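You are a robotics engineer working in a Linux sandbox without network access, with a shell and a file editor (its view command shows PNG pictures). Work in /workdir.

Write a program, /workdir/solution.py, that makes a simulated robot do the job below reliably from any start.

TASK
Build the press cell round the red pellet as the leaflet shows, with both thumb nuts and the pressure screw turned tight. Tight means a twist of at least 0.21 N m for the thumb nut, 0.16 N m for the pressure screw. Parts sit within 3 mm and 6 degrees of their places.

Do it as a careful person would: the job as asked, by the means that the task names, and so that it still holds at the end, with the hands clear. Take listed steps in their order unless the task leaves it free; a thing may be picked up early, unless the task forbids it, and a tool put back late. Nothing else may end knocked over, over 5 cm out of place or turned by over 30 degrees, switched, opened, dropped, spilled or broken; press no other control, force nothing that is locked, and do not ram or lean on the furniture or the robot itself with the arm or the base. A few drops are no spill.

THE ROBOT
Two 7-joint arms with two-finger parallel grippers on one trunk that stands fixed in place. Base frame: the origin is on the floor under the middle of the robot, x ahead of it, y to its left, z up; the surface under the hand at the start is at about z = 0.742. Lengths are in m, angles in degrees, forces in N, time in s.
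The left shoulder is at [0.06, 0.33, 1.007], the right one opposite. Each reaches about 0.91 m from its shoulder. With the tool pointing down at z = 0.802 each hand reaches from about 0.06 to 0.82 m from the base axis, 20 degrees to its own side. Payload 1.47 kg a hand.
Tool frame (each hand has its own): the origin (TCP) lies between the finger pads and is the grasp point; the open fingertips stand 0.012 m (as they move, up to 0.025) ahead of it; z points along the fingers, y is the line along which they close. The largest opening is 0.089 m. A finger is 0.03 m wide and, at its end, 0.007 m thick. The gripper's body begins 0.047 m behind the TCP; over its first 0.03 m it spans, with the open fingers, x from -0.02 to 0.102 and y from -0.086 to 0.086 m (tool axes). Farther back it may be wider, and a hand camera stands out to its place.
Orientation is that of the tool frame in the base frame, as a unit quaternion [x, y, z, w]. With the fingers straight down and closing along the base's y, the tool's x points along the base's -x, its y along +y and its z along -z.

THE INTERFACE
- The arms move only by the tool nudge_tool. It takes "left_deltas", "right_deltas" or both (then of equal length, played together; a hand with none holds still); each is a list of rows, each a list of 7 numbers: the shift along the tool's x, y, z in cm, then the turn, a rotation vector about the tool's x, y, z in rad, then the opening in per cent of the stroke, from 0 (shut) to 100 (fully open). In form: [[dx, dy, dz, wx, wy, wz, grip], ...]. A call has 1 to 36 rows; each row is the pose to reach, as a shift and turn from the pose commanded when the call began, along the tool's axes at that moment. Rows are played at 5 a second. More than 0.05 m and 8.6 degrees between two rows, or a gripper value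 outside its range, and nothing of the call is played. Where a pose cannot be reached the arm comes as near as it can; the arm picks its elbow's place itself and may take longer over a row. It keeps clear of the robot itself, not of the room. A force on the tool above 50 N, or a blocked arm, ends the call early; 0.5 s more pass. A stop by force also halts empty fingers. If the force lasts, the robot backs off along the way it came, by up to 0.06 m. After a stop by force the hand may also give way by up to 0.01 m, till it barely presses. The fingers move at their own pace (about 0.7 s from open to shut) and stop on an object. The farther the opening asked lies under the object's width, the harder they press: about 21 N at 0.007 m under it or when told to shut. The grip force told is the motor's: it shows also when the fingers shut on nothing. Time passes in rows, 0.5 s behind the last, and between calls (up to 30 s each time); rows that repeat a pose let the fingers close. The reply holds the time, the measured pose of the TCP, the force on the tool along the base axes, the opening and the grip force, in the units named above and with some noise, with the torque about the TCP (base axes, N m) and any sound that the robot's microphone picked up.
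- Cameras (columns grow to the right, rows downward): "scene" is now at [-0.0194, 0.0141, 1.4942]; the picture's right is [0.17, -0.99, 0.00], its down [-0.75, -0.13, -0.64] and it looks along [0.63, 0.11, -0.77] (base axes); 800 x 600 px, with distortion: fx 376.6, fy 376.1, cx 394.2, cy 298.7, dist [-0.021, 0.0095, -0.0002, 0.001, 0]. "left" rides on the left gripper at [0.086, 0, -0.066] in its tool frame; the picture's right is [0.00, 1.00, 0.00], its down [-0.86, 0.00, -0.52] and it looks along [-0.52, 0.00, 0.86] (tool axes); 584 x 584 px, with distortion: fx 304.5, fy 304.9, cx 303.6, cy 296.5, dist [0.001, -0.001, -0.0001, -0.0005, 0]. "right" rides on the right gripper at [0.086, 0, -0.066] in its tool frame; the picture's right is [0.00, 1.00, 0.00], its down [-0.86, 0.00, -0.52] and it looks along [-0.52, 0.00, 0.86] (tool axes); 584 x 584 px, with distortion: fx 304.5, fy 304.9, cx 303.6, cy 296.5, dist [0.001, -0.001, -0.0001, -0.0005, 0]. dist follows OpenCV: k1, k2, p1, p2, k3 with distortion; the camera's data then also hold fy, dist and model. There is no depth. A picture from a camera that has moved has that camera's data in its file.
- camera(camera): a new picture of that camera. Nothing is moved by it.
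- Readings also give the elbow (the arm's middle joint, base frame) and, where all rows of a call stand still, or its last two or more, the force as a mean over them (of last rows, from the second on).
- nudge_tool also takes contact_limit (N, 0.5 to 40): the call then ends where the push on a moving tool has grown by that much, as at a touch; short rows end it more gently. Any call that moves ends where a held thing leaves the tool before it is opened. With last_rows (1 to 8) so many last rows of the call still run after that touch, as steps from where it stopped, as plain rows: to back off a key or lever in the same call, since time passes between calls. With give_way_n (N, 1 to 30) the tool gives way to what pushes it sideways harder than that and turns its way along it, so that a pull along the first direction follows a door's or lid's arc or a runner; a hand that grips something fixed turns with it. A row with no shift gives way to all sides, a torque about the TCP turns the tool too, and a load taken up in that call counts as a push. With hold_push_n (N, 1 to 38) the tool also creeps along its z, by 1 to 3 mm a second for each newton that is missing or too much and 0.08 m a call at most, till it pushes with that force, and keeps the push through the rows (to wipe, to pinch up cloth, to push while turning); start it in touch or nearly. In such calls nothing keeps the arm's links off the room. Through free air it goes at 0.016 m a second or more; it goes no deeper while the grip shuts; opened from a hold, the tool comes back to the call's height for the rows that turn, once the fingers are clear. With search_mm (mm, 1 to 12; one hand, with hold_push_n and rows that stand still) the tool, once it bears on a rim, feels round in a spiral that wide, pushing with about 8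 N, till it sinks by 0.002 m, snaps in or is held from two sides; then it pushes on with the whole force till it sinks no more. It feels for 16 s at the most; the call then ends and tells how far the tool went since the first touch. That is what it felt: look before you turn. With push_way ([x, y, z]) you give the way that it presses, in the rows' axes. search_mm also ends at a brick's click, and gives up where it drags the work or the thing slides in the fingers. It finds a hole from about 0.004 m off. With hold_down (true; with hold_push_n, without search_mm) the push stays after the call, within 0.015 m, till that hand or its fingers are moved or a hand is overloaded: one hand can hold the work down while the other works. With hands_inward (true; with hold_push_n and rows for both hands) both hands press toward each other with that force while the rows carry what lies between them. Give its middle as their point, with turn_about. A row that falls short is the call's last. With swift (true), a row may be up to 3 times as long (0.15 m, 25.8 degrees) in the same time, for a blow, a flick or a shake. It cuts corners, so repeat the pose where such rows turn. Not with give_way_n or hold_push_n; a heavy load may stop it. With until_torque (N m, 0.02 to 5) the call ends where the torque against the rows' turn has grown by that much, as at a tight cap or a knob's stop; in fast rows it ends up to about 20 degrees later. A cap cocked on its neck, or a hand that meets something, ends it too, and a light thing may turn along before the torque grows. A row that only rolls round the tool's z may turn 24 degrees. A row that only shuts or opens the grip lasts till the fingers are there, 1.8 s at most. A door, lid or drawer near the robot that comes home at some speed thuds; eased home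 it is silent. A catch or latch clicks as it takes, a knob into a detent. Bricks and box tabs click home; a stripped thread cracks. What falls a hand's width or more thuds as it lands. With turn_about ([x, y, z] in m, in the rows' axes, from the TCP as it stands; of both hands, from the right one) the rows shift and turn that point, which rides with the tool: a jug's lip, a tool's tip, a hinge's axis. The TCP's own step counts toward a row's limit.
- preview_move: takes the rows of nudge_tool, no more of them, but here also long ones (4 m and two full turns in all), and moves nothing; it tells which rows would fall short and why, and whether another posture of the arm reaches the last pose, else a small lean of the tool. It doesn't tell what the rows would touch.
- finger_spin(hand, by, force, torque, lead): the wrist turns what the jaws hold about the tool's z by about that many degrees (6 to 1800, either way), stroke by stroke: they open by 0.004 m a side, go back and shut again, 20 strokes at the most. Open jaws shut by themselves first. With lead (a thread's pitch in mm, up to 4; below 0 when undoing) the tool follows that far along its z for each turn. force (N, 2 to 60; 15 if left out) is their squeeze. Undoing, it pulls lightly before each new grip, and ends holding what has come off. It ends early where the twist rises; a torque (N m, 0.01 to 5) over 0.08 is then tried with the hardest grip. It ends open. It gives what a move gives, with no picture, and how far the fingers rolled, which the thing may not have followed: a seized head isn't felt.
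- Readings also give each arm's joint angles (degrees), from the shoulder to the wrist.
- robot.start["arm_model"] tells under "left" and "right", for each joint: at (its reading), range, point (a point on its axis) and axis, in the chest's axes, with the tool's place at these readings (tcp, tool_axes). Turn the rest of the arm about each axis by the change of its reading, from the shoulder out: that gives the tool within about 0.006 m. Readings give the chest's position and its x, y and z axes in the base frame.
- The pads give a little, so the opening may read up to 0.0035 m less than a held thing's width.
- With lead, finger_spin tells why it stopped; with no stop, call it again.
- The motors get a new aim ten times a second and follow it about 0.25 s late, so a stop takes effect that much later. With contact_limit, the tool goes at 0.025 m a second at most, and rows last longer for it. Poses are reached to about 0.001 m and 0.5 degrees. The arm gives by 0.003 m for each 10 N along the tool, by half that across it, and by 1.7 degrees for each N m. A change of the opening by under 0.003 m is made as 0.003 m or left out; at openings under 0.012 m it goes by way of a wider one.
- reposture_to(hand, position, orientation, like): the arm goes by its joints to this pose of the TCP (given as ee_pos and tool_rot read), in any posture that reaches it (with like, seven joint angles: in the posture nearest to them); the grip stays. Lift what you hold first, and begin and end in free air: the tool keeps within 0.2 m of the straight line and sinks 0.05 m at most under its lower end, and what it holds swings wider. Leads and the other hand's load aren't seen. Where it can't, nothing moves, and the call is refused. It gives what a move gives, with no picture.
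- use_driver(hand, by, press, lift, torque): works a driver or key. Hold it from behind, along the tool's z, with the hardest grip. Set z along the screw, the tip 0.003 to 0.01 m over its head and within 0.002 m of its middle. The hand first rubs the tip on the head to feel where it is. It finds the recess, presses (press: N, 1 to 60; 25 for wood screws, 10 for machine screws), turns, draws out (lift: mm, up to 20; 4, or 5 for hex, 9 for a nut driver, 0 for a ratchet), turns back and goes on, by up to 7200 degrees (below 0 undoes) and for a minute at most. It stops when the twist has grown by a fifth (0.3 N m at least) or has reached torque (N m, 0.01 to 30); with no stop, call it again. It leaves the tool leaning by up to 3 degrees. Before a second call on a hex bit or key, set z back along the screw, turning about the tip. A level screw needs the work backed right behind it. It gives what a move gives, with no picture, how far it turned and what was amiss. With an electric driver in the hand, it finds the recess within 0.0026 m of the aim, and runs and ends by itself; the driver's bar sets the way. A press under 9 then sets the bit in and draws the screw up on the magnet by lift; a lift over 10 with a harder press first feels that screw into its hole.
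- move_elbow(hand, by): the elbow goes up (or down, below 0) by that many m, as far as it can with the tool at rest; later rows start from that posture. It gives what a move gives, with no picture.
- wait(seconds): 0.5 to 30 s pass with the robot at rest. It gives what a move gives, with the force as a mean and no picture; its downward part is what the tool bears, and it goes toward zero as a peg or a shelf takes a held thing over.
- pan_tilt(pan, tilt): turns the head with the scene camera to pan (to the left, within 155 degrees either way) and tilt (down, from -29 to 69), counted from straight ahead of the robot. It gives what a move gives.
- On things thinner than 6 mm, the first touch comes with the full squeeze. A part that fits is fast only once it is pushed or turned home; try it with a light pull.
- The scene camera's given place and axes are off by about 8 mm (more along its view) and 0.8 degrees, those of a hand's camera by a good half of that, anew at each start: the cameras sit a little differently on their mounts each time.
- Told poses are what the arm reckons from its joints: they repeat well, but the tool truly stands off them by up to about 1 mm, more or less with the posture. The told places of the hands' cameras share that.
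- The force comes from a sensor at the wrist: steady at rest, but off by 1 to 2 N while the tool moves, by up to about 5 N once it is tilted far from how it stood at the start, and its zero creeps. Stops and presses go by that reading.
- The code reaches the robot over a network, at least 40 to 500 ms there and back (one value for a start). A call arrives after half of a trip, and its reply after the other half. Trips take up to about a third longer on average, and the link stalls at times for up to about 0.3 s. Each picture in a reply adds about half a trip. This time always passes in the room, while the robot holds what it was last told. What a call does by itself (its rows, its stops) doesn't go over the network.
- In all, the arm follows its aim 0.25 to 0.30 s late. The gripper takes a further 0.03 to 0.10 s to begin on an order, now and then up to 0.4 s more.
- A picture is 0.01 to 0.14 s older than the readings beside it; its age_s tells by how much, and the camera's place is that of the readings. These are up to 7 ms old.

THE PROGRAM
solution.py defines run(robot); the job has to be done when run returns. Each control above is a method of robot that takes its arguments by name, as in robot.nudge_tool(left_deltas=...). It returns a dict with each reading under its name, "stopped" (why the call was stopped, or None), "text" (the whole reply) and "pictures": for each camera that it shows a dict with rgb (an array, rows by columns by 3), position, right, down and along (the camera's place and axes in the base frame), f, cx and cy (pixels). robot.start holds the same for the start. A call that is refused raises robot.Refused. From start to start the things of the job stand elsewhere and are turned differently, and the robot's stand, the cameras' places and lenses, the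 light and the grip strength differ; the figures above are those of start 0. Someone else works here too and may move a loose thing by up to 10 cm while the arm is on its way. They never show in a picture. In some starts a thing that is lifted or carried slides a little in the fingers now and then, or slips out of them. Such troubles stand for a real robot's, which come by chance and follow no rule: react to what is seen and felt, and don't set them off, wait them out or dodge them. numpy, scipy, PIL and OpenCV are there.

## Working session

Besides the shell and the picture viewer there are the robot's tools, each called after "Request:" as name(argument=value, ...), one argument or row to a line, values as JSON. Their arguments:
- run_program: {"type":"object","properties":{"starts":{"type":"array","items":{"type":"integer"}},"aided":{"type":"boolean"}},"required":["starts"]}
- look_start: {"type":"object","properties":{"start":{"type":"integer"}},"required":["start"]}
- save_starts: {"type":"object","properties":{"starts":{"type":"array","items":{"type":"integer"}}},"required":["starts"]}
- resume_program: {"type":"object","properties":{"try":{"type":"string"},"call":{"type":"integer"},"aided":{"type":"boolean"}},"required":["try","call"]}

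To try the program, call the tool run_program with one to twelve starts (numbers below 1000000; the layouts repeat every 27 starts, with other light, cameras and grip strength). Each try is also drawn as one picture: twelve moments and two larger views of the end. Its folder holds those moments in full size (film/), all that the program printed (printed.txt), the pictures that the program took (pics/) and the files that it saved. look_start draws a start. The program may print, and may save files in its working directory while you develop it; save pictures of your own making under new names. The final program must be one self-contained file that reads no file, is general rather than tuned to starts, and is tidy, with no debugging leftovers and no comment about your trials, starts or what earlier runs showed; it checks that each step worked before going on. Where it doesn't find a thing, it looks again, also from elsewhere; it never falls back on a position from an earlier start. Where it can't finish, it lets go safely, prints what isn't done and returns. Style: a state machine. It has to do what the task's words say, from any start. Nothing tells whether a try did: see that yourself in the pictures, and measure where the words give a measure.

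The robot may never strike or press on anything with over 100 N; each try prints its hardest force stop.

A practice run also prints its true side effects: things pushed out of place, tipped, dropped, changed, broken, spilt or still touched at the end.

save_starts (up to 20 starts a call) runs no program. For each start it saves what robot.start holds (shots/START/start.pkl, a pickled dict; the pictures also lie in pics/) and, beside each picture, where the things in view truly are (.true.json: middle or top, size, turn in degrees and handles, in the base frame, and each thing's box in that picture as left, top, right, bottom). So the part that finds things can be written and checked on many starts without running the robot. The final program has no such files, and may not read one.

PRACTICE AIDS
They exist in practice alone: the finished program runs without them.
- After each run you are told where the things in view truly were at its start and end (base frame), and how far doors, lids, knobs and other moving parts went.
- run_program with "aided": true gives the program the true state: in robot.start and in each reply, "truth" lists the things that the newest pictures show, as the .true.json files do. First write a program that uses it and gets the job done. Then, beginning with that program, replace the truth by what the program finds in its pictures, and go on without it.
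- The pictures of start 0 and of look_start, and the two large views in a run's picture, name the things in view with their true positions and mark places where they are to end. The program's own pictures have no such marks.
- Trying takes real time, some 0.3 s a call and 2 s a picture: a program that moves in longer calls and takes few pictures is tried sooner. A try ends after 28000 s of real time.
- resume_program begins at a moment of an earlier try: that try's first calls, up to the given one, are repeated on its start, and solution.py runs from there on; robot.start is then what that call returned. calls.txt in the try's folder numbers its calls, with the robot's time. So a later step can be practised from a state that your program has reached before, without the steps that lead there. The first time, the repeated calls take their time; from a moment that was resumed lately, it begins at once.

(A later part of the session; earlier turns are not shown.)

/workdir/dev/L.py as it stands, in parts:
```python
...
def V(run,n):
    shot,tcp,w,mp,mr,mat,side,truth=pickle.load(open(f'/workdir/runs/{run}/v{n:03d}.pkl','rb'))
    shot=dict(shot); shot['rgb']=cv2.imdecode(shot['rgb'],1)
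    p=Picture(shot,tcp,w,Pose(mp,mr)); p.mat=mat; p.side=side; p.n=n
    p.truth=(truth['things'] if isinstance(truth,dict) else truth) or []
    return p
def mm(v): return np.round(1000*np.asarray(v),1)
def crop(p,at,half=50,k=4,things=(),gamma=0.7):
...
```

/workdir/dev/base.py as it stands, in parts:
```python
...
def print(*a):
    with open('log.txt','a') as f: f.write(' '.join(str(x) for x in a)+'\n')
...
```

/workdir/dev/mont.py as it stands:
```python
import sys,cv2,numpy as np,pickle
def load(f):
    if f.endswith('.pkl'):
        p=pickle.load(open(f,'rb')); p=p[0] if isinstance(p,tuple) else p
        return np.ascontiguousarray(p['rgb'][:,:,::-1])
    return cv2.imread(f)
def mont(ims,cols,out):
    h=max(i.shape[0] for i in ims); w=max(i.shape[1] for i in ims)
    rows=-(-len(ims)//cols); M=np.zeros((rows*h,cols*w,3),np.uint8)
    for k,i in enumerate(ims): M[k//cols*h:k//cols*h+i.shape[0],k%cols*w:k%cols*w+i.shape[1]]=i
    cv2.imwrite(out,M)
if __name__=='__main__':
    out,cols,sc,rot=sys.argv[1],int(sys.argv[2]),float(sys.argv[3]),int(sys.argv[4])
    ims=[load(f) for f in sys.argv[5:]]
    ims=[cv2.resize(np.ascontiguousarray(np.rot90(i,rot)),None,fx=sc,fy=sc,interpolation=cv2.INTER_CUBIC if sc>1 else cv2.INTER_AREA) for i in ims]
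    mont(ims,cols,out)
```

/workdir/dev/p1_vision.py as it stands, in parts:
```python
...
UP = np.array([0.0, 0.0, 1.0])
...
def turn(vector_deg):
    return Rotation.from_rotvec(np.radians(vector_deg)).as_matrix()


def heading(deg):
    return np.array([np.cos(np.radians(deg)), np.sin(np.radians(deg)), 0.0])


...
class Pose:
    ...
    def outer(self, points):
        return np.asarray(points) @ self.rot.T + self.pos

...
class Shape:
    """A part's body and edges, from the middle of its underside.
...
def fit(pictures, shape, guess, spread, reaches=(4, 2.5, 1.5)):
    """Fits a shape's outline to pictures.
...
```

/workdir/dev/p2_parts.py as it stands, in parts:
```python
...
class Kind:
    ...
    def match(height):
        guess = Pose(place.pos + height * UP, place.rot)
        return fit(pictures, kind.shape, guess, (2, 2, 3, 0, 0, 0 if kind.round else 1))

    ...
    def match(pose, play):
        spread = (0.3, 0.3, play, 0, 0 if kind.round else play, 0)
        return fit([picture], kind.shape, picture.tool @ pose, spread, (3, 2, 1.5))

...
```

Request:
run_program(
  starts=[53,54,55,56,57,58],
  aided=true,
)

```text
start 53: the program ran to its end; ended at 1707 s after 687 calls; force stops 0; side effects: none; picture: runs/033_start53/film.png
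truly, at the start (base frame, m): press cell frame middle [0.665, 0.016, 0.809], turned 30.0 degrees; white insulator middle [0.616, 0.245, 0.753], turned -89.0 degrees; steel anvil middle [0.677, 0.309, 0.759], turned -89.0 degrees; beige sleeve middle [0.618, 0.183, 0.763], turned -89.0 degrees; blue jacket middle [0.739, 0.31, 0.758], turned -89.0 degrees; red pellet middle [0.678, 0.247, 0.751], turned -89.0 degrees; brass plunger middle [0.742, 0.187, 0.761], turned -89.0 degrees; black insulator middle [0.615, 0.307, 0.753], turned -89.0 degrees; blue bridge middle [0.75, -0.224, 0.755], turned -86.0 degrees; thick washer middle [0.684, -0.167, 0.755], turned -86.0 degrees; thick washer middle [0.688, -0.228, 0.755], turned -86.0 degrees; thumb nut middle [0.626, -0.171, 0.753], turned 94.0 degrees; thumb nut middle [0.631, -0.233, 0.753], turned 94.0 degrees; pressure screw middle [0.693, -0.29, 0.771], turned 94.0 degrees; grey piston tray middle [0.678, 0.247, 0.75], turned -89.0 degrees; white clamp tray middle [0.69, -0.228, 0.753], turned -86.0 degrees
truly, at the end (base frame, m): press cell frame middle [0.498, 0.0, 0.809], turned 1.0 degrees; white insulator middle [0.498, 0.0, 0.761], turned -133.0 degrees; beige sleeve middle [0.498, -0.001, 0.792], turned -125.0 degrees; blue jacket middle [0.498, -0.001, 0.791], turned -136.0 degrees; black insulator middle [0.499, 0.0, 0.832], turned -132.0 degrees; blue bridge middle [0.498, 0.0, 0.857], turned 1.0 degrees; thumb nut middle [0.428, -0.002, 0.871], turned 110.0 degrees; thumb nut middle [0.568, 0.001, 0.871], turned -166.0 degrees; pressure screw middle [0.498, 0.0, 0.865], turned 138.0 degrees; towel middle [0.625, 0.582, 0.759], its own corners [[0.586, 0.51, 0.743], [0.549, 0.605, 0.743], [0.596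, 0.728, 0.743], [0.759, 0.551, 0.743]], 34% lying open; grey piston tray middle [0.678, 0.248, 0.75], turned -89.0 degrees; white clamp tray middle [0.692, -0.228, 0.753], turned -86.0 degrees; blue lab t-shirt middle [0.536, -0.771, 0.781], its own corners (two of the hem, then the upper outer ends) [[0.672, -0.815, 0.742], [0.535, -0.789, 0.741], [0.622, -0.694, 0.743], [0.605, -0.85, 0.741]], the middle of its top edge [0.396, -0.762, 0.749], 13% lying open

start 54: the program ran to its end; ended at 2072 s after 864 calls; force stops 0; side effects: none; picture: runs/033_start54/film.png
truly, at the start (base frame, m): press cell frame middle [0.574, 0.082, 0.809], turned 172.0 degrees; white insulator middle [0.57, 0.315, 0.753], turned -88.0 degrees; steel anvil middle [0.63, 0.379, 0.759], turned -88.0 degrees; beige sleeve middle [0.572, 0.253, 0.763], turned -88.0 degrees; blue jacket middle [0.692, 0.381, 0.758], turned -88.0 degrees; red pellet middle [0.632, 0.317, 0.751], turned -88.0 degrees; brass plunger middle [0.696, 0.257, 0.761], turned -88.0 degrees; black insulator middle [0.568, 0.377, 0.753], turned -88.0 degrees; blue bridge middle [0.71, -0.175, 0.755], turned -91.0 degrees; thick washer middle [0.649, -0.112, 0.755], turned -91.0 degrees; thick washer middle [0.648, -0.174, 0.755], turned -91.0 degrees; thumb nut middle [0.591, -0.111, 0.753], turned 89.0 degrees; thumb nut middle [0.59, -0.173, 0.753], turned 89.0 degrees; pressure screw middle [0.647, -0.236, 0.771], turned 89.0 degrees; blue lab t-shirt middle [0.485, -0.721, 0.781], its own corners (two of the hem, then the upper outer ends) [[0.621, -0.765, 0.742], [0.485, -0.739, 0.741], [0.571, -0.644, 0.743], [0.555, -0.8, 0.741]], the middle of its top edge [0.345, -0.712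, 0.749], 13% lying open; grey piston tray middle [0.632, 0.317, 0.75], turned -88.0 degrees
truly, at the end (base frame, m): press cell frame middle [0.493, 0.04, 0.809], turned -152.0 degrees; white insulator middle [0.493, 0.04, 0.761], turned -109.0 degrees; beige sleeve middle [0.493, 0.041, 0.792], turned -101.0 degrees; blue jacket middle [0.493, 0.04, 0.791], turned -110.0 degrees; black insulator middle [0.493, 0.041, 0.832], turned -128.0 degrees; blue bridge middle [0.493, 0.04, 0.857], turned -152.0 degrees; thick washer middle [0.555, 0.073, 0.862], turned -99.0 degrees; thumb nut middle [0.555, 0.073, 0.871], turned 111.0 degrees; thumb nut middle [0.431, 0.008, 0.871], turned 98.0 degrees; pressure screw middle [0.493, 0.04, 0.865], turned 31.0 degrees; grey piston tray middle [0.636, 0.318, 0.75], turned -89.0 degrees; towel middle [0.575, 0.632, 0.759], its own corners [[0.536, 0.559, 0.743], [0.499, 0.655, 0.743], [0.546, 0.778, 0.743], [0.709, 0.601, 0.743]], 34% lying open; blue lab t-shirt middle [0.485, -0.721, 0.781], its own corners (two of the hem, then the upper outer ends) [[0.621, -0.765, 0.742], [0.485, -0.739, 0.741], [0.571, -0.644, 0.743], [0.555, -0.8, 0.741]], the middle of its top edge [0.345, -0.712, 0.749], 13% lying open; white clamp tray middle [0.648, -0.171, 0.753], turned -91.0 degrees

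start 55: the program ran to its end; ended at 2848 s after 1281 calls; force stops 0; side effects: none; picture: runs/033_start55/film.png
truly, at the start (base frame, m): press cell frame middle [0.624, 0.031, 0.809], turned -149.0 degrees; white insulator middle [0.576, 0.32, 0.753], turned -92.0 degrees; steel anvil middle [0.64, 0.38, 0.759], turned -92.0 degrees; beige sleeve middle [0.574, 0.258, 0.763], turned -92.0 degrees; blue jacket middle [0.702, 0.378, 0.758], turned -92.0 degrees; red pellet middle [0.638, 0.318, 0.751], turned -92.0 degrees; brass plunger middle [0.698, 0.254, 0.761], turned -92.0 degrees; black insulator middle [0.578, 0.382, 0.753], turned -92.0 degrees; blue bridge middle [0.705, -0.17, 0.755], turned -90.0 degrees; thick washer middle [0.643, -0.108, 0.755], turned -90.0 degrees; thick washer middle [0.643, -0.17, 0.755], turned -90.0 degrees; thumb nut middle [0.585, -0.108, 0.753], turned 90.0 degrees; thumb nut middle [0.585, -0.17, 0.753], turned 90.0 degrees; pressure screw middle [0.643, -0.232, 0.771], turned 90.0 degrees; white clamp tray middle [0.645, -0.17, 0.753], turned -90.0 degrees; grey piston tray middle [0.638, 0.318, 0.75], turned -92.0 degrees
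truly, at the end (base frame, m): press cell frame middle [0.499, 0.012, 0.809], turned -171.0 degrees; blue jacket middle [0.5, 0.012, 0.791], turned -140.0 degrees; blue bridge middle [0.499, 0.012, 0.857], turned 9.0 degrees; thumb nut middle [0.43, 0.0, 0.871], turned 102.0 degrees; thumb nut middle [0.568, 0.023, 0.871], turned 58.0 degrees; pressure screw middle [0.499, 0.012, 0.865], turned 117.0 degrees; towel middle [0.575, 0.632, 0.759], its own corners [[0.536, 0.56, 0.743], [0.499, 0.655, 0.743], [0.546, 0.778, 0.743], [0.709, 0.601, 0.743]], 34% lying open; grey piston tray middle [0.654, 0.313, 0.75], turned -91.0 degrees; blue lab t-shirt middle [0.486, -0.721, 0.781], its own corners (two of the hem, then the upper outer ends) [[0.622, -0.765, 0.742], [0.485, -0.739, 0.741], [0.572, -0.644, 0.743], [0.555, -0.8, 0.741]], the middle of its top edge [0.346, -0.712, 0.749], 13% lying open; white clamp tray middle [0.645, -0.171, 0.753], turned -90.0 degrees

start 56: the program ran to its end; ended at 1411 s after 575 calls; force stops 0; side effects: none; picture: runs/033_start56/film.png
truly, at the start (base frame, m): press cell frame middle [0.563, 0.029, 0.809], turned -2.0 degrees; white insulator middle [0.584, 0.31, 0.753], turned -85.0 degrees; steel anvil middle [0.64, 0.377, 0.759], turned -85.0 degrees; beige sleeve middle [0.589, 0.248, 0.763], turned -85.0 degrees; blue jacket middle [0.701, 0.383, 0.758], turned -85.0 degrees; red pellet middle [0.645, 0.316, 0.751], turned -85.0 degrees; brass plunger middle [0.713, 0.26, 0.761], turned -85.0 degrees; black insulator middle [0.578, 0.372, 0.753], turned -85.0 degrees; blue bridge middle [0.695, -0.16, 0.755], turned -91.0 degrees; thick washer middle [0.634, -0.097, 0.755], turned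 -91.0 degrees; thick washer middle [0.633, -0.159, 0.755], turned -91.0 degrees; thumb nut middle [0.576, -0.096, 0.753], turned 89.0 degrees; thumb nut middle [0.575, -0.158, 0.753], turned 89.0 degrees; pressure screw middle [0.632, -0.221, 0.771], turned 89.0 degrees; white clamp tray middle [0.635, -0.159, 0.753], turned -91.0 degrees; grey piston tray middle [0.645, 0.316, 0.75], turned -85.0 degrees
truly, at the end (base frame, m): press cell frame middle [0.496, 0.016, 0.809], turned 9.0 degrees; white insulator middle [0.496, 0.016, 0.761], turned -127.0 degrees; beige sleeve middle [0.496, 0.016, 0.792], turned -115.0 degrees; blue jacket middle [0.496, 0.016, 0.791], turned -129.0 degrees; black insulator middle [0.496, 0.017, 0.832], turned -125.0 degrees; blue bridge middle [0.496, 0.017, 0.857], turned 9.0 degrees; thick washer middle [0.428, 0.005, 0.862], turned -87.0 degrees; thumb nut middle [0.427, 0.005, 0.871], turned -68.0 degrees; thumb nut middle [0.565, 0.027, 0.871], turned 36.0 degrees; pressure screw middle [0.496, 0.017, 0.865], turned 125.0 degrees; grey piston tray middle [0.645, 0.316, 0.75], turned -85.0 degrees; towel middle [0.575, 0.632, 0.759], its own corners [[0.536, 0.56, 0.743], [0.499, 0.655, 0.743], [0.546, 0.778, 0.743], [0.709, 0.601, 0.743]], 34% lying open; blue lab t-shirt middle [0.486, -0.721, 0.781], its own corners (two of the hem, then the upper outer ends) [[0.622, -0.765, 0.742], [0.485, -0.739, 0.741], [0.572, -0.644, 0.743], [0.555, -0.8, 0.741]], the middle of its top edge [0.346, -0.712, 0.749], 13% lying open; white clamp tray middle [0.635, -0.159, 0.753], turned -91.0 degrees

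start 57: the program ran to its end; ended at 2824 s after 1146 calls; force stops 0; side effects: none; picture: runs/033_start57/film.png
truly, at the start (base frame, m): press cell frame middle [0.57, 0.079, 0.809], turned -19.0 degrees; white insulator middle [0.587, 0.361, 0.753], turned -94.0 degrees; steel anvil middle [0.653, 0.418, 0.759], turned -94.0 degrees; beige sleeve middle [0.582, 0.299, 0.763], turned -94.0 degrees; blue jacket middle [0.715, 0.413, 0.758], turned -94.0 degrees; red pellet middle [0.648, 0.356, 0.751], turned -94.0 degrees; brass plunger middle [0.705, 0.289, 0.761], turned -94.0 degrees; black insulator middle [0.591, 0.423, 0.753], turned -94.0 degrees; blue bridge middle [0.705, -0.12, 0.755], turned -90.0 degrees; thick washer middle [0.643, -0.058, 0.755], turned -90.0 degrees; thick washer middle [0.643, -0.12, 0.755], turned -90.0 degrees; thumb nut middle [0.585, -0.058, 0.753], turned 90.0 degrees; thumb nut middle [0.585, -0.12, 0.753], turned 90.0 degrees; pressure screw middle [0.643, -0.182, 0.771], turned 90.0 degrees; blue lab t-shirt middle [0.485, -0.671, 0.781], its own corners (two of the hem, then the upper outer ends) [[0.621, -0.715, 0.742], [0.485, -0.689, 0.741], [0.571, -0.594, 0.743], [0.555, -0.75, 0.741]], the middle of its top edge [0.345, -0.662, 0.749], 13% lying open; towel middle [0.575, 0.682, 0.759], its own corners [[0.536, 0.609, 0.743], [0.499, 0.705, 0.743], [0.546, 0.828, 0.743], [0.709, 0.651, 0.743]], 34% lying open
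truly, at the end (base frame, m): press cell frame middle [0.493, 0.038, 0.809], turned 25.0 degrees; white insulator middle [0.493, 0.038, 0.761], turned -113.0 degrees; beige sleeve middle [0.493, 0.038, 0.792], turned -112.0 degrees; blue jacket middle [0.493, 0.038, 0.791], turned -123.0 degrees; black insulator middle [0.493, 0.038, 0.832], turned -131.0 degrees; blue bridge middle [0.493, 0.037, 0.857], turned -155.0 degrees; thick washer middle [0.43, 0.008, 0.862], turned -162.0 degrees; thumb nut middle [0.556, 0.067, 0.871], turned 34.0 degrees; thumb nut middle [0.43, 0.008, 0.871], turned 77.0 degrees; pressure screw middle [0.581, -0.054, 0.758], turned -159.0 degrees; blue lab t-shirt middle [0.485, -0.671, 0.781], its own corners (two of the hem, then the upper outer ends) [[0.621, -0.715, 0.742], [0.485, -0.689, 0.741], [0.571, -0.594, 0.743], [0.555, -0.75, 0.741]], the middle of its top edge [0.345, -0.662, 0.749], 13% lying open; grey piston tray middle [0.648, 0.356, 0.75], turned -95.0 degrees; towel middle [0.575, 0.682, 0.759], its own corners [[0.536, 0.609, 0.743], [0.499, 0.705, 0.743], [0.546, 0.828, 0.743], [0.709, 0.651, 0.743]], 34% lying open; white clamp tray middle [0.648, -0.119, 0.753], turned -90.0 degrees
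Stopped: no progress in 'find_part'
Not done: pressure screw

start 58: the program ran to its end; ended at 4751 s after 2996 calls; force stops 0; side effects: none; picture: runs/033_start58/film.png
truly, at the start (base frame, m): press cell frame middle [0.632, 0.1, 0.809], turned -174.0 degrees; white insulator middle [0.624, 0.369, 0.753], turned -90.0 degrees; steel anvil middle [0.685, 0.431, 0.759], turned -90.0 degrees; beige sleeve middle [0.624, 0.307, 0.763], turned -90.0 degrees; blue jacket middle [0.747, 0.431, 0.758], turned -90.0 degrees; red pellet middle [0.686, 0.369, 0.751], turned -90.0 degrees; brass plunger middle [0.748, 0.307, 0.761], turned -90.0 degrees; black insulator middle [0.623, 0.431, 0.753], turned -90.0 degrees; blue bridge middle [0.75, -0.111, 0.755], turned -91.0 degrees; thick washer middle [0.689, -0.048, 0.755], turned -91.0 degrees; thick washer middle [0.688, -0.11, 0.755], turned -91.0 degrees; thumb nut middle [0.631, -0.047, 0.753], turned 89.0 degrees; thumb nut middle [0.63, -0.109, 0.753], turned 89.0 degrees; pressure screw middle [0.688, -0.172, 0.771], turned 89.0 degrees; blue lab t-shirt middle [0.535, -0.671, 0.781], its own corners (two of the hem, then the upper outer ends) [[0.671, -0.715, 0.742], [0.535, -0.689, 0.741], [0.621, -0.594, 0.743], [0.605, -0.75, 0.741]], the middle of its top edge [0.395, -0.662, 0.749], 13% lying open
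truly, at the end (base frame, m): press cell frame middle [0.49, 0.046, 0.809], turned -149.0 degrees; white insulator middle [0.489, 0.045, 0.761], turned -119.0 degrees; beige sleeve middle [0.488, 0.046, 0.792], turned -143.0 degrees; blue jacket middle [0.488, 0.046, 0.791], turned -151.0 degrees; black insulator middle [0.49, 0.047, 0.833], turned -111.0 degrees; blue bridge middle [0.49, 0.045, 0.857], turned -149.0 degrees; thumb nut middle [0.43, 0.009, 0.871], turned 113.0 degrees; thumb nut middle [0.55, 0.082, 0.871], turned 36.0 degrees; pressure screw middle [0.49, 0.045, 0.865], turned -171.0 degrees; blue lab t-shirt middle [0.535, -0.671, 0.781], its own corners (two of the hem, then the upper outer ends) [[0.671, -0.715, 0.742], [0.535, -0.689, 0.741], [0.621, -0.594, 0.743], [0.605, -0.75, 0.741]], the middle of its top edge [0.395, -0.662, 0.749], 13% lying open; grey piston tray middle [0.701, 0.371, 0.75], turned -91.0 degrees; towel middle [0.625, 0.682, 0.759], its own corners [[0.586, 0.609, 0.743], [0.549, 0.705, 0.743], [0.596, 0.828, 0.743], [0.759, 0.651, 0.743]], 34% lying open
```

```bash
cd /workdir && cat > dev/per.py <<'E'
import sys,glob,re,collections
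for f in sorted(glob.glob(f'/workdir/runs/{sys.argv[1]}*/log.txt')):
    seg=[]; prev=None
    for l in open(f):
        m=re.match(r'([A-Z_]+) ([a-z ]*?) ?c(\d+) t(\d+)',l)
        if m:
            if not seg or seg[-1][0]!=m.group(2): seg.append([m.group(2),int(m.group(3)),collections.Counter()])
            seg[-1][2][m.group(1)]+=1; last=int(m.group(3))
        if l.startswith('FORCED'): seg[-1][2]['FORCED']+=1
        if l.startswith('  TRY'): seg[-1][2]['TRY']+=1
    print(f.split('/')[3],last)
    for a,b in zip(seg,seg[1:]+[[0,last]]):
        c=a[2]; n=2 if a[0] in ('washer','thumb nut') else 1
        if c['FORCED'] or c['LOST'] or c['GRASP']>n or c['TRY']>4*n or c['SET_DOWN'] or c['CARRY']>n: print('   ',a[0],f'c{a[1]}-{b[1]}',{k.lower():v for k,v in c.items() if k in ('FORCED','LOST','GRASP','GRASP_TUMBLED','SET_DOWN','DISMISS','TRY','SEAT','GIVE_UP','FIND_FRAME','REGRIP')})
E
python3 dev/per.py 033
```

```text
033_start53 686
    white insulator c0-96 {'find_frame': 2, 'grasp': 1, 'seat': 1, 'try': 5}
    beige sleeve c131-184 {'grasp': 2, 'forced': 1, 'lost': 1, 'seat': 1, 'try': 1}
    red pellet c218-269 {'grasp': 2, 'forced': 1, 'lost': 1, 'seat': 1, 'try': 1}
    brass plunger c269-378 {'grasp': 4, 'forced': 1, 'lost': 1, 'grasp_tumbled': 2, 'set_down': 2, 'seat': 1, 'try': 1}
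    washer c446-555 {'grasp': 4, 'forced': 2, 'lost': 2, 'seat': 2, 'try': 2}
033_start54 862
    brass plunger c216-322 {'grasp': 4, 'forced': 1, 'lost': 1, 'grasp_tumbled': 2, 'set_down': 2, 'seat': 1, 'try': 1}
    washer c388-669 {'grasp': 15, 'forced': 2, 'lost': 2, 'grasp_tumbled': 2, 'set_down': 1, 'seat': 2, 'try': 2}
    pressure screw c770-862 {'grasp': 3, 'forced': 1, 'lost': 1, 'grasp_tumbled': 1, 'set_down': 1, 'seat': 1, 'try': 2}
033_start55 1280
    red pellet c177-588 {'grasp': 14, 'forced': 1, 'lost': 1, 'grasp_tumbled': 1, 'seat': 3, 'try': 37, 'set_down': 1}
    blue bridge c653-705 {'grasp': 2, 'forced': 1, 'lost': 1, 'seat': 1, 'try': 1}
    washer c705-1094 {'grasp': 15, 'forced': 2, 'lost': 2, 'seat': 2, 'try': 2, 'grasp_tumbled': 10, 'dismiss': 1, 'set_down': 1}
    thumb nut c1094-1234 {'grasp': 3, 'forced': 1, 'lost': 1, 'seat': 2, 'try': 4}
033_start56 574
    red pellet c179-229 {'grasp': 2, 'forced': 1, 'lost': 1, 'seat': 1, 'try': 1}
    blue bridge c295-350 {'grasp': 2, 'forced': 1, 'lost': 1, 'seat': 1, 'try': 2}
    washer c350-435 {'grasp': 3, 'forced': 1, 'lost': 1, 'seat': 2, 'try': 2}
033_start57 1144
    red pellet c179-234 {'grasp': 2, 'forced': 1, 'lost': 1, 'seat': 1, 'try': 1}
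    black insulator c266-320 {'grasp': 2, 'forced': 1, 'lost': 1, 'seat': 1, 'try': 1}
    washer c354-485 {'grasp': 5, 'forced': 2, 'lost': 2, 'grasp_tumbled': 1, 'set_down': 1, 'seat': 2, 'try': 2}
    thumb nut c485-627 {'grasp': 4, 'forced': 2, 'lost': 2, 'seat': 2, 'try': 2}
    pressure screw c627-1144 {'grasp': 20, 'forced': 1, 'lost': 1, 'grasp_tumbled': 19, 'set_down': 18, 'give_up': 1}
033_start58 2995
    red pellet c183-233 {'grasp': 2, 'forced': 1, 'lost': 1, 'seat': 1, 'try': 1}
    brass plunger c233-545 {'grasp': 2, 'seat': 4, 'try': 48, 'set_down': 1}
    black insulator c545-2444 {'grasp': 13, 'seat': 17, 'try': 289, 'set_down': 11, 'lost': 2, 'grasp_tumbled': 3}
    blue bridge c2444-2501 {'grasp': 2, 'forced': 1, 'lost': 1, 'seat': 1, 'try': 2}
    washer c2501-2756 {'grasp': 10, 'forced': 2, 'lost': 2, 'seat': 2, 'try': 2, 'grasp_tumbled': 3, 'dismiss': 3}
    pressure screw c2856-2995 {'grasp': 5, 'forced': 1, 'lost': 1, 'grasp_tumbled': 3, 'set_down': 3, 'seat': 1, 'try': 1}
```

```bash
cd /workdir && grep -v "^    c\|FIT other" runs/033_start58/log.txt | sed -n '/^FIND_PART red pellet/,/^FIND_PART black/p' | grep -v "SPOT\|    pic\|HOLD brass\|FIT frame" | cut -c1-150 | head -42; echo; grep -v "^    c\|FIT other" runs/033_start55/log.txt | sed -n '/^FORCED drop red pellet/,/^FIND_PART brass/p' | grep -E "TUMBLED|LOOSE|^LIFT|^SET|SEATED" | cut -c1-150 | head -42
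```

```text
FIND_PART red pellet c183 t325
GRASP red pellet c186 t332
  LOOSE red pellet [51, 52] [685.7 367.4 745.7] yaw0.0 score 0.81 true ([686.0, 369.0, 751.0], 0)
LIFT red pellet c196 t348
  HOLD red pellet 53 was [ 0.6 -0.  28.8] moved [ 0.  -0.   0.7] lean -0.0->-0.0 score 0.48 true (array([-1. , -0.7, 28.5]), 0)
  held [ 0.6 -0.  28.8] [ 0. -0.  0.]
      | heard: thud
FORCED drop red pellet 80 8
LOST red pellet c202 t356
FIND_PART red pellet c204 t361
  BLOBS red pellet [[709, 357]]
GRASP red pellet c206 t363
  LOOSE red pellet [55, 56] [709.2 355.4 745.7] yaw0.0 score 0.58 true ([709.0, 358.0, 752.0], 90)
  TUMBLED red pellet [55, 56] [709.2 355.4 745.7] tilt 0 toward 0 score 0 true ([709.0, 358.0, 752.0], 90)
LIFT red pellet c216 t383
  HOLD red pellet 57 was [ 0.2 -0.  29.3] moved [ 0.  -0.   0.8] lean 0.1->0.1 score -0.13 true (array([-4.6, -0.5, 26. ]), 86)
  held [ 0.2 -0.  29.3] [0.  0.1 0. ]
CARRY red pellet c218 t385
  HOLD red pellet 58 was [ 0.2 -0.  29.3] moved [ 0.  -0.   0.9] lean 0.1->0.1 score 0.06 true (array([-4.8,  1.2, 26.5]), 87)
  HOLD red pellet 60 was [ 0.2 -0.  29.3] moved [ 0. -0.  1.] lean 0.1->0.1 score -0.10 true (array([-5. , -0.3, 26.8]), 86)
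  FIT beige sleeve [59, 60] [488.9  44.4 774.6] yaw31.6 tilt0.0 d [0.1 0.6 0.3] [0. 0. 0.] score 0.91 share 0.60
SEAT red pellet c225 t397
  TRY red pellet off [ 0.2 -0.1] [ 0.5 -0.6] yaw 0.1 tilt 0.3 touch True h 62.8 stop 63.5
CENTRE red pellet c227 t402
RELEASE red pellet c227 t402
INSPECT red pellet c229 t405
  SEATED red pellet share 0.70
FIND_PART brass plunger c233 t411
  BLOBS brass plunger [[749, 310]]
GRASP brass plunger c236 t416
  LOOSE brass plunger [64, 65] [747.7 305.3 745.7] yaw0.0 score 0.69 true ([748.0, 307.0, 761.0], 0)
  TUMBLED brass plunger [64, 65] [747.7 305.3 745.7] tilt 0 toward 0 score 0 true ([748.0, 307.0, 761.0], 0)
LIFT brass plunger c245 t439
  held [ 0.5  0.  42.6] [0.  0.1 0. ]
CARRY brass plunger c247 t441
  FIT beige sleeve [68, 69] [489.3  44.3 774.8] yaw31.4 tilt0.0 d [0.3 0.4 0.3] [0. 0. 0.] score 0.68 share 0.60
SEAT brass plunger c255 t454
  TRY brass plunger off [ 0.3 -0.6] [ 0.2 -0.2] yaw 0.1 tilt 0.4 touch True h 71.2 stop 57.5
  TRY brass plunger off [-0.2 -0.3] [-0.  -0.4] yaw 0.1 tilt 1.0 touch True h 70.8 stop 57.5
  TRY brass plunger off [ 0.1 -0.7] [ 0.2 -0.8] yaw 0.1 tilt 0.3 touch True h 71.8 stop 57.5
  TRY brass plunger off [0.5 0.1] [0.6 0.6] yaw 0.2 tilt 1.1 touch True h 71.1 stop 57.5
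  TRY brass plunger off [-0.7 -0.4] [-0.7 -0.2] yaw -0.3 tilt 0.2 touch True h 70.7 stop 57.5

  LOOSE red pellet [58, 59] [681.5 268.  745.7] yaw0.0 score 0.36 true ([681.0, 268.0, 751.0], 180)
  TUMBLED red pellet [58, 59] [681.6 268.2 749. ] tilt 5 toward -114 score 28 true ([681.0, 268.0, 751.0], 180)
  LOOSE red pellet [58, 59] [681.6 268.2 745.7] yaw0.0 score 0.35 true ([681.0, 268.0, 751.0], 180)
  LOOSE red pellet [61, 62] [682.1 268.6 745.7] yaw0.0 score 0.45 true ([682.0, 267.0, 751.0], 180)
  TUMBLED red pellet [61, 62] [682.1 268.6 745.7] tilt 0 toward 0 score 0 true ([682.0, 267.0, 751.0], 180)
  LOOSE red pellet [64, 65] [681.9 268.3 745.7] yaw0.0 score 0.76 true ([682.0, 268.0, 751.0], 180)
  TUMBLED red pellet [64, 65] [681.9 268.3 745.7] tilt 0 toward 0 score 0 true ([682.0, 268.0, 751.0], 180)
  LOOSE red pellet [67, 68] [682.3 268.4 745.7] yaw0.0 score 0.55 true ([683.0, 268.0, 751.0], 180)
  TUMBLED red pellet [67, 68] [682.3 268.4 745.7] tilt 0 toward 0 score 0 true ([683.0, 268.0, 751.0], 180)
  LOOSE red pellet [70, 71] [682.5 268.4 745.7] yaw0.0 score 0.35 true ([683.0, 268.0, 751.0], 180)
  TUMBLED red pellet [70, 71] [682.4 269.1 750.6] tilt 30 toward -84 score 35 true ([683.0, 268.0, 751.0], 180)
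GRASP_TUMBLED red pellet c274 t506
  LOOSE red pellet [73, 74] [686.6 268.2 745.7] yaw0.0 score 0.77 true ([687.0, 268.0, 751.0], 180)
  TUMBLED red pellet [73, 74] [686.6 268.2 745.7] tilt 0 toward 0 score 0 true ([687.0, 268.0, 751.0], 180)
  LOOSE red pellet [76, 77] [687.5 268.5 745.7] yaw0.0 score 0.75 true ([687.0, 268.0, 751.0], 180)
  TUMBLED red pellet [76, 77] [687.5 268.5 745.7] tilt 0 toward 0 score 0 true ([687.0, 268.0, 751.0], 180)
  LOOSE red pellet [79, 80] [687.1 267.8 745.7] yaw0.0 score 0.75 true ([687.0, 268.0, 751.0], 180)
  TUMBLED red pellet [79, 80] [687.1 267.8 745.7] tilt 0 toward 0 score 0 true ([687.0, 268.0, 751.0], 180)
  LOOSE red pellet [82, 83] [691.9 268.8 745.7] yaw0.0 score 0.77 true ([692.0, 268.0, 751.0], 180)
  TUMBLED red pellet [82, 83] [691.9 268.8 745.7] tilt 0 toward 0 score 0 true ([692.0, 268.0, 751.0], 180)
  LOOSE red pellet [85, 86] [692.8 269.1 745.7] yaw0.0 score 0.77 true ([693.0, 268.0, 751.0], 180)
  TUMBLED red pellet [85, 86] [692.8 269.1 745.7] tilt 0 toward 0 score 0 true ([693.0, 268.0, 751.0], 180)
  LOOSE red pellet [88, 89] [692.5 268.3 745.7] yaw0.0 score 0.79 true ([693.0, 268.0, 751.0], 180)
  TUMBLED red pellet [88, 89] [692.5 268.3 745.7] tilt 0 toward 0 score 0 true ([693.0, 268.0, 751.0], 180)
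LIFT red pellet c339 t663
SET_DOWN red pellet c544 t918
  LOOSE red pellet [134, 135] [638.6 258.6 745.7] yaw0.0 score 0.81 true ([639.0, 258.0, 751.0], 180)
  TUMBLED red pellet [134, 135] [638.6 258.6 745.7] tilt 0 toward 0 score 0 true ([639.0, 258.0, 751.0], 180)
LIFT red pellet c570 t968
  SEATED red pellet share 0.61
```

```bash
cd /workdir/dev && cat > t33.py <<'E'
from L import *
cases=[('031_start47',(55,56)),('031_start47',(58,59)),('033_start58',(55,56)),('033_start58',(51,52)),('033_start55',(64,65)),('031_start42',(68,69)),('031_start46',(55,56))]
def tr(p): return [t for t in p.truth if 'red' in t['name']][0]
poses=[]
for run,ns in cases:
    ps=[V(run,n) for n in ns]; t=tr(ps[0]); c=np.array(t['centre'])
    S=Shape([(0,0,6.4,0,10)],[(0,6.4,0),(0,6.4,10)])
    best=None
    for a in (range(0,180,15) if t['tilt']==90 else [0]):
        rot=turn((90 if t['tilt']==90 else 0)*heading(a))
        m=fit(ps,S,Pose(c-0.005*rot[:,2],rot),(4,4,4,15,15,0),(6,4,3,2,1.5))
        if best is None or m.score>best.score: best=m
    poses.append((ps,best.pose)); print(run,ns,t['tilt'],best.score,mm(best.pose.outer(0.005*UP)),c)
for r in (6.0,6.2,6.4,6.6):
    for h in (8.6,9,9.4,9.8,10.2):
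        S=Shape([(0,0,r,0,h)],[(0,r,0),(0,r,h)])
        print(r,h,np.array([fit(ps,S,pose,(2,2,2,5,5,0),(3,2,1.5)).score for ps,pose in poses]))
E
python3 t33.py
```

```text
031_start47 (55, 56) 90 0.5781174302101135 [745.3 285.4 750.6] [0.75 0.29 0.75]
031_start47 (58, 59) 90 0.541695773601532 [745.6 285.6 749.8] [0.75 0.29 0.75]
033_start58 (55, 56) 90 0.4273434281349182 [709.4 356.6 750.6] [0.71 0.36 0.75]
033_start58 (51, 52) 0 0.7818785905838013 [685.7 367.5 748.5] [0.69 0.37 0.75]
033_start55 (64, 65) 180 0.7486146092414856 [681.8 268.2 749.5] [0.68 0.27 0.75]
031_start42 (68, 69) 0 0.8395270109176636 [645.2 404.5 749.5] [0.65 0.41 0.75]
031_start46 (55, 56) 0 0.8041321039199829 [639.8 301.  749. ] [0.64 0.3  0.75]
6.0 8.6 [0.49 0.41 0.43 0.78 0.74 0.83 0.78]
6.0 9 [0.56 0.48 0.45 0.78 0.74 0.83 0.77]
6.0 9.4 [0.59 0.55 0.45 0.78 0.75 0.83 0.78]
6.0 9.8 [0.63 0.56 0.45 0.78 0.75 0.83 0.78]
6.0 10.2 [0.65 0.57 0.43 0.77 0.74 0.82 0.77]
6.2 8.6 [0.46 0.4  0.41 0.8  0.75 0.84 0.8 ]
6.2 9 [0.54 0.51 0.43 0.8  0.76 0.84 0.8 ]
6.2 9.4 [0.55 0.53 0.44 0.8  0.75 0.84 0.8 ]
6.2 9.8 [0.58 0.54 0.43 0.79 0.75 0.84 0.79]
6.2 10.2 [0.62 0.54 0.4  0.78 0.75 0.84 0.79]
6.4 8.6 [0.43 0.38 0.4  0.8  0.76 0.84 0.81]
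6.4 9 [0.47 0.48 0.42 0.8  0.75 0.84 0.81]
6.4 9.4 [0.54 0.51 0.43 0.79 0.75 0.84 0.81]
6.4 9.8 [0.55 0.53 0.42 0.79 0.75 0.84 0.81]
6.4 10.2 [0.58 0.52 0.34 0.79 0.75 0.84 0.8 ]
6.6 8.6 [0.39 0.38 0.38 0.79 0.74 0.83 0.8 ]
6.6 9 [0.43 0.46 0.4  0.79 0.73 0.83 0.8 ]
6.6 9.4 [0.48 0.49 0.41 0.79 0.73 0.83 0.8 ]
6.6 9.8 [0.5  0.51 0.41 0.79 0.72 0.83 0.8 ]
6.6 10.2 [0.55 0.49 0.31 0.77 0.72 0.82 0.79]
```

```bash
cd /workdir && grep -v "FIT other" runs/033_start55/log.txt | sed -n '/^FORCED drop red pellet/,/^LIFT red/p' | grep -E "contact_limit': 3|LOOSE" | cut -c1-150 | head -30; grep -v "FIT other" runs/033_start55/log.txt | grep -A12 "^LIFT red pellet c339" | cut -c1-170; cd dev; cat > t34.py <<'E'
from L import *
ims=[]
for run,n in (('033_start55',58),('033_start55',65),('033_start55',89),('033_start55',90),('033_start58',55),('033_start58',56),('033_start58',57),('033_start58',62)):
    p=V(run,n)
    t=[t for t in p.truth if 'red' in t['name']]
    ims.append(crop(p,t[0]['centre'] if t else p.tool.pos,95,2))
cv2.imwrite('/tmp/a.png',np.vstack([np.hstack(ims[:4]),np.hstack(ims[4:])]))
E
python3 t34.py
```

```text
  LOOSE red pellet [58, 59] [681.5 268.  745.7] yaw0.0 score 0.36 true ([681.0, 268.0, 751.0], 180)
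  LOOSE red pellet [58, 59] [681.6 268.2 745.7] yaw0.0 score 0.35 true ([681.0, 268.0, 751.0], 180)
    c227 t416 l 8 {'contact_limit': 3.0} [681.8 267.8 774. ] yaw141.4 [0.1 0.2] F [-0.3, -0.3, 0.2] Mz -0.01 w 24.5 0.1 j  
  LOOSE red pellet [61, 62] [682.1 268.6 745.7] yaw0.0 score 0.45 true ([682.0, 267.0, 751.0], 180)
  LOOSE red pellet [64, 65] [681.9 268.3 745.7] yaw0.0 score 0.76 true ([682.0, 268.0, 751.0], 180)
  LOOSE red pellet [67, 68] [682.3 268.4 745.7] yaw0.0 score 0.55 true ([683.0, 268.0, 751.0], 180)
  LOOSE red pellet [70, 71] [682.5 268.4 745.7] yaw0.0 score 0.35 true ([683.0, 268.0, 751.0], 180)
  LOOSE red pellet [73, 74] [686.6 268.2 745.7] yaw0.0 score 0.77 true ([687.0, 268.0, 751.0], 180)
  LOOSE red pellet [76, 77] [687.5 268.5 745.7] yaw0.0 score 0.75 true ([687.0, 268.0, 751.0], 180)
  LOOSE red pellet [79, 80] [687.1 267.8 745.7] yaw0.0 score 0.75 true ([687.0, 268.0, 751.0], 180)
  LOOSE red pellet [82, 83] [691.9 268.8 745.7] yaw0.0 score 0.77 true ([692.0, 268.0, 751.0], 180)
  LOOSE red pellet [85, 86] [692.8 269.1 745.7] yaw0.0 score 0.77 true ([693.0, 268.0, 751.0], 180)
  LOOSE red pellet [88, 89] [692.5 268.3 745.7] yaw0.0 score 0.79 true ([693.0, 268.0, 751.0], 180)
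    c336 t659 l 8 {'contact_limit': 3.0} [692.2 267.9 774.7] yaw-35.4 [ 0.1 -0. ] F [-0.6, -0.3, 0.2] Mz 0.0 w 18.3 0.1 j  
LIFT red pellet c339 t663
    pic 90 (c340)
  HOLD red pellet 90 was [ 0.1  0.  29.3] moved [ 0.  -0.   3.8] lean 0.1->0.1 score 0.11 true (array([-4.1,  0.3, 29. ]), 180)
    c341 t665 l 4  [693.1 268.3 804.9] yaw-35.4 [ 0.1 -0.1] F [-0.7, -0.1, -0.2] Mz -0.01 w 12.7 23.4 j  
  held [ 0.1  0.  29.3] [0.  0.1 0. ]
CARRY red pellet c341 t665
    c342 t667 l 5  [693.2 267.6 934.7] yaw-35.4 [0.1 0.3] F [-0.3, -0.3, 0.2] Mz -0.01 w 12.7 24.0 j  
    c343 t675 l 36  [573.9 111.6 933.9] yaw122.4 [0.2 0.3] F [-0.7, -0.1, -0.1] Mz -0.01 w 12.7 23.6 j [24, 19, -1, 98, 0, 63, -35] 
    c344 t681 l 24  [499.8  12.2 935.7] yaw-5.8 [-0.  -0.5] F [-0.8, -0.1, 0.0] Mz -0.01 w 12.7 24.1 j [18, 16, 19, 103, -6, 62, -146] 
    pic 91 (c345)
  HOLD red pellet 91 was [ 0.1  0.  29.3] moved [-0.1  0.  -3.2] lean 0.1->0.1 score 0.43 true (array([-4.1, -0.8, 28.7]), 180)
  FIT frame [91] [499.4  13.4 741.8] yaw9.8 tilt0.0 d [ 0.3  0.2 -0.2] [0. 0. 0.] score 0.82 share 0.74
    c346 t687 l 21  [498.7  13.9 869.9] yaw114.2 [-0.1  0.3] F [-0.8, -0.2, 0.1] Mz 0.0 w 12.7 24.2 j [33, 20, 3, 108, -1, 52, -30] 
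```

View /tmp/a.png

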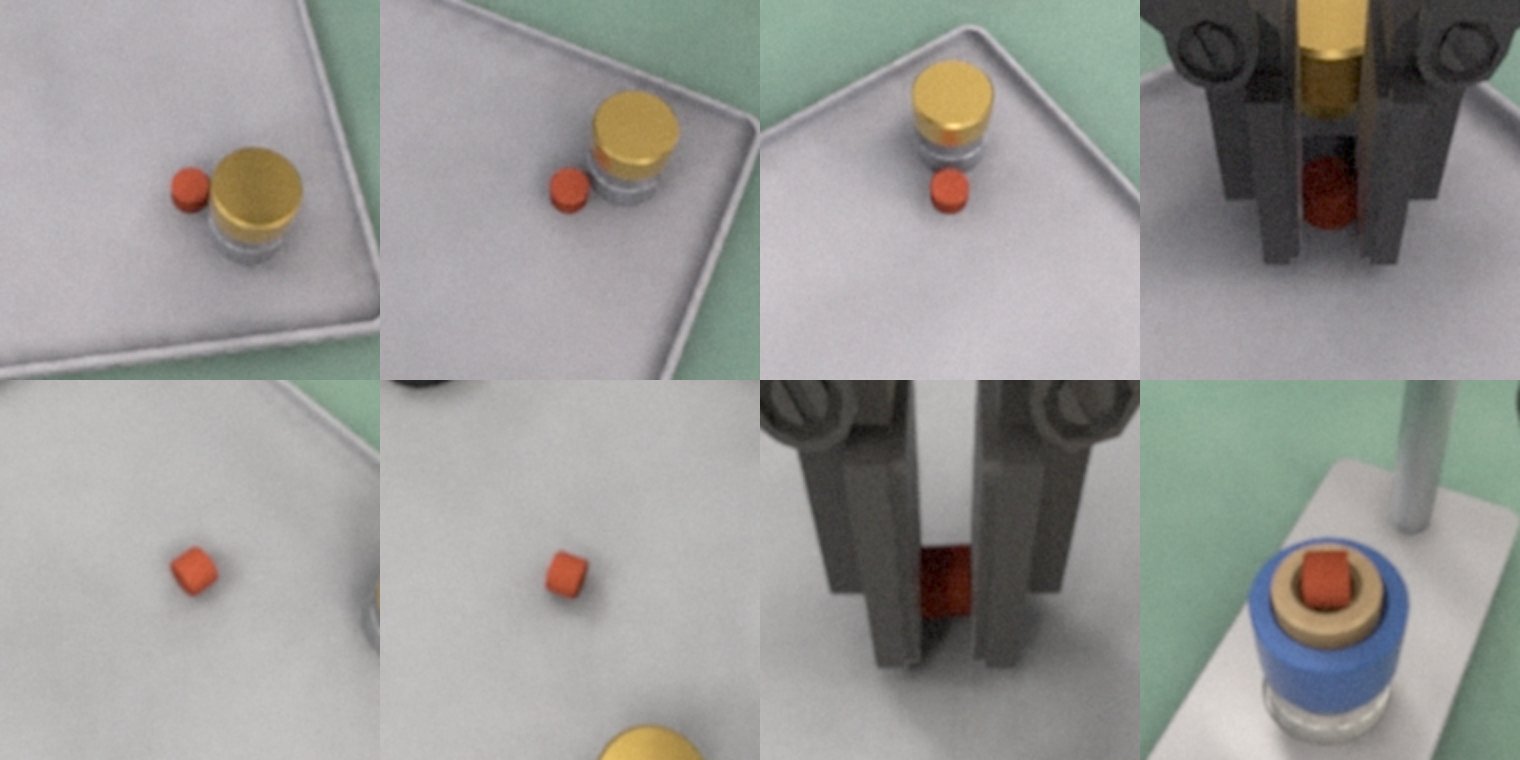

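```bash
cd /workdir && for s in 54 55 58; do echo == $s; grep -v "FIT other" runs/033_start$s/log.txt | sed -n '/^FORCED drop washer/,/^FIND_PART thumb/p' | grep -E "TUMBLED washer \[|^FORCED|^LIFT|^SET_D|^DISM|contact_limit': (3.0|10)\}.*stopped" | sed -E 's/  TUMBLED washer \[([0-9]+), [0-9]+\] \[(.*)\] tilt ([0-9]+) toward ([-0-9]+) score [-0-9]+ true/T p\1 [\2] \3>\4/; s/ +(c[0-9]+) t[0-9]+ r [0-9]+ .*limit.: ([0-9.]+)\} (\[[^]]*\]) (yaw[-0-9.]+).* w ([0-9.]+).*/      \1 L\2 \3 \4 w\5/' | tr '\n' '@' | sed 's/@      / | /g' | tr '@' '\n' | cut -c1-190; done
```

```text
== 54
FORCED drop washer 117 16
T p101 [ 648.  -173.9  752.7] 0>0 ([648.0, -174.0, 755.0], 0)
T p104 [ 647.  -174.4  752.7] 0>0 ([647.0, -175.0, 755.0], 0)
T p107 [ 646.6 -175.5  752.7] 0>0 ([646.0, -175.0, 755.0], 0) | c452 L3.0 [ 648.7 -175.4  790.5] yaw-90.1 w27.6
T p110 [ 660.9 -187.3  745.7] 0>0 ([661.0, -187.0, 748.0], 0) | c466 L3.0 [ 661.2 -187.1  779.2] yaw-43.5 w33.5
T p113 [ 661.1 -187.   745.7] 0>0 ([661.0, -187.0, 748.0], 0) | c481 L3.0 [ 661.8 -187.1  781.9] yaw-124.5 w27.6
T p116 [ 637.5 -180.4  745.7] 0>0 ([637.0, -179.0, 752.0], 27) | c495 L3.0 [ 637.4 -180.2  778.1] yaw-24.2 w27.3
T p119 [ 635.9 -179.5  752.7] 0>0 ([637.0, -179.0, 752.0], 27) | c510 L3.0 [ 636.1 -179.8  777.8] yaw-24.0 w27.6
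T p122 [ 660.6 -187.4  747.5] 19>45 ([637.0, -179.0, 752.0], 27) | c527 L3.0 [ 660.9 -187.5  782. ] yaw-165.1 w27.3
T p125 [ 634.6 -180.   751.3] 20>-151 ([635.0, -181.0, 752.0], 23) | c543 L3.0 [ 635.2 -181.2  774.9] yaw49.7 w27.6
SET_DOWN washer c545 t1049 | c552 L3.0 [ 702.9 -176.1  774.7] yaw-166.4 w21.3
T p128 [ 657.4 -182.9  745.7] 0>0 ([658.0, -184.0, 748.0], 0) | c568 L3.0 [ 657.4 -183.1  778.1] yaw-82.3 w27.6
T p131 [ 657.7 -183.8  745.7] 0>0 ([658.0, -184.0, 748.0], 0) | c583 L3.0 [ 657.8 -183.2  778. ] yaw-132.9 w27.6
T p134 [ 657.8 -183.7  745.7] 0>0 ([658.0, -184.0, 748.0], 0)
LIFT washer c599 t1164
T p143 [ 710.6 -174.1  745.7] 0>0 ([710.0, -174.0, 748.0], 0)
LIFT washer c631 t1226
FORCED drop washer 36 4
T p147 [ 710.8 -172.2  745.7] 0>0 ([711.0, -173.0, 748.0], 0)
LIFT washer c652 t1265
== 55
FORCED drop washer 48 5
T p178 [ 643.1 -169.3  752.7] 0>0 ([643.0, -170.0, 755.0], 0)
LIFT washer c744 t1300
T p190 [ 656.3 -224.5  752.5] 69>-150 ([641.0, -106.0, 755.0], 0) | c780 L10 [ 655.3 -221.9  820.3] yaw35.7 w34.1
T p199 [716.1 251.  753.8] 25>-170 ([641.0, -107.0, 755.0], 0)
DISMISS washer c824 t1484
T p210 [ 643.1 -168.4  755.1] 22>109 ([641.0, -107.0, 755.0], 0)
T p218 [ 644.3 -169.3  752.1] 25>106 ([641.0, -107.0, 755.0], 0) | c882 L3.0 [ 644.1 -169.7  771.4] yaw-128.6 w27.6
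T p225 [ 655.4 -224.9  756.5] 98>41 ([641.0, -107.0, 755.0], 0) | c905 L10 [ 662.4 -218.9  817.7] yaw-139.1 w27.9
T p233 [ 645.1 -171.4  750.3] 30>48 ([641.0, -107.0, 755.0], 0) | c930 L3.0 [ 645.1 -171.1  771.4] yaw173.3 w27.3
T p241 [ 642.7 -217.3  750.4] 66>-76 ([641.0, -107.0, 755.0], 0) | c954 L10 [ 643.4 -219.   822.2] yaw103.6 w34.1
T p244 [ 708.5 -269.9  757.8] 60>-91 ([641.0, -107.0, 755.0], 0) | c971 L3.0 [ 708.8 -270.3  778. ] yaw89.4 w34.1
T p249 [ 662.6 -229.7  754.2] 72>-176 ([641.0, -107.0, 755.0], 0) | c992 L10 [ 663.3 -230.8  823.9] yaw-16.2 w27.6
T p263 [ 641.  -106.6  752.7] 0>0 ([641.0, -107.0, 755.0], 0)
LIFT washer c1032 t1949
FORCED drop washer 64 10
T p267 [635.7 -94.2 751.1] 23>110 ([635.0, -95.0, 752.0], 21) | c1052 L3.0 [636.3 -95.  771.1] yaw-70.5 w33.5
SET_DOWN washer c1054 t1993 | c1061 L3.0 [ 696.9 -172.1  775.6] yaw-166.0 w22.0
T p270 [ 704.7 -168.6  745.7] 0>0 ([705.0, -169.0, 748.0], 0)
LIFT washer c1076 t2044
== 58
FORCED drop washer 119 3
T p546 [ 688.6 -111.4  752.7] 0>0 ([689.0, -110.0, 755.0], 0)
LIFT washer c2539 t3423
T p560 [762.6 306.6 752.5] 22>-80 ([687.0, -49.0, 755.0], 0)
T p563 [760.5 305.2 756.9] 31>-153 ([687.0, -49.0, 755.0], 0)
T p566 [764.2 307.2 755.5] 26>98 ([687.0, -49.0, 755.0], 0)
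    c2630 t3620 l 17 {'contact_limit': 3.0} [763.7 307.5 782.1] yaw-42.3 [-0.1 -0.2] F [-2.1, 0.5, -0.9] Mz 0.04 w 27.3 0.4 j [12, 64, -21, 52, 21, 67, 132] stopped in row 14 (left hand): to
DISMISS washer c2645 t3660
DISMISS washer c2685 t3740
DISMISS washer c2697 t3766
T p591 [687.1 -49.4 752.7] 0>0 ([687.0, -49.0, 755.0], 0)
LIFT washer c2716 t3802
FORCED drop washer 18 10
T p595 [672.7 -47.9 745.7] 0>0 ([674.0, -47.0, 752.0], 21)
LIFT washer c2738 t3844
```

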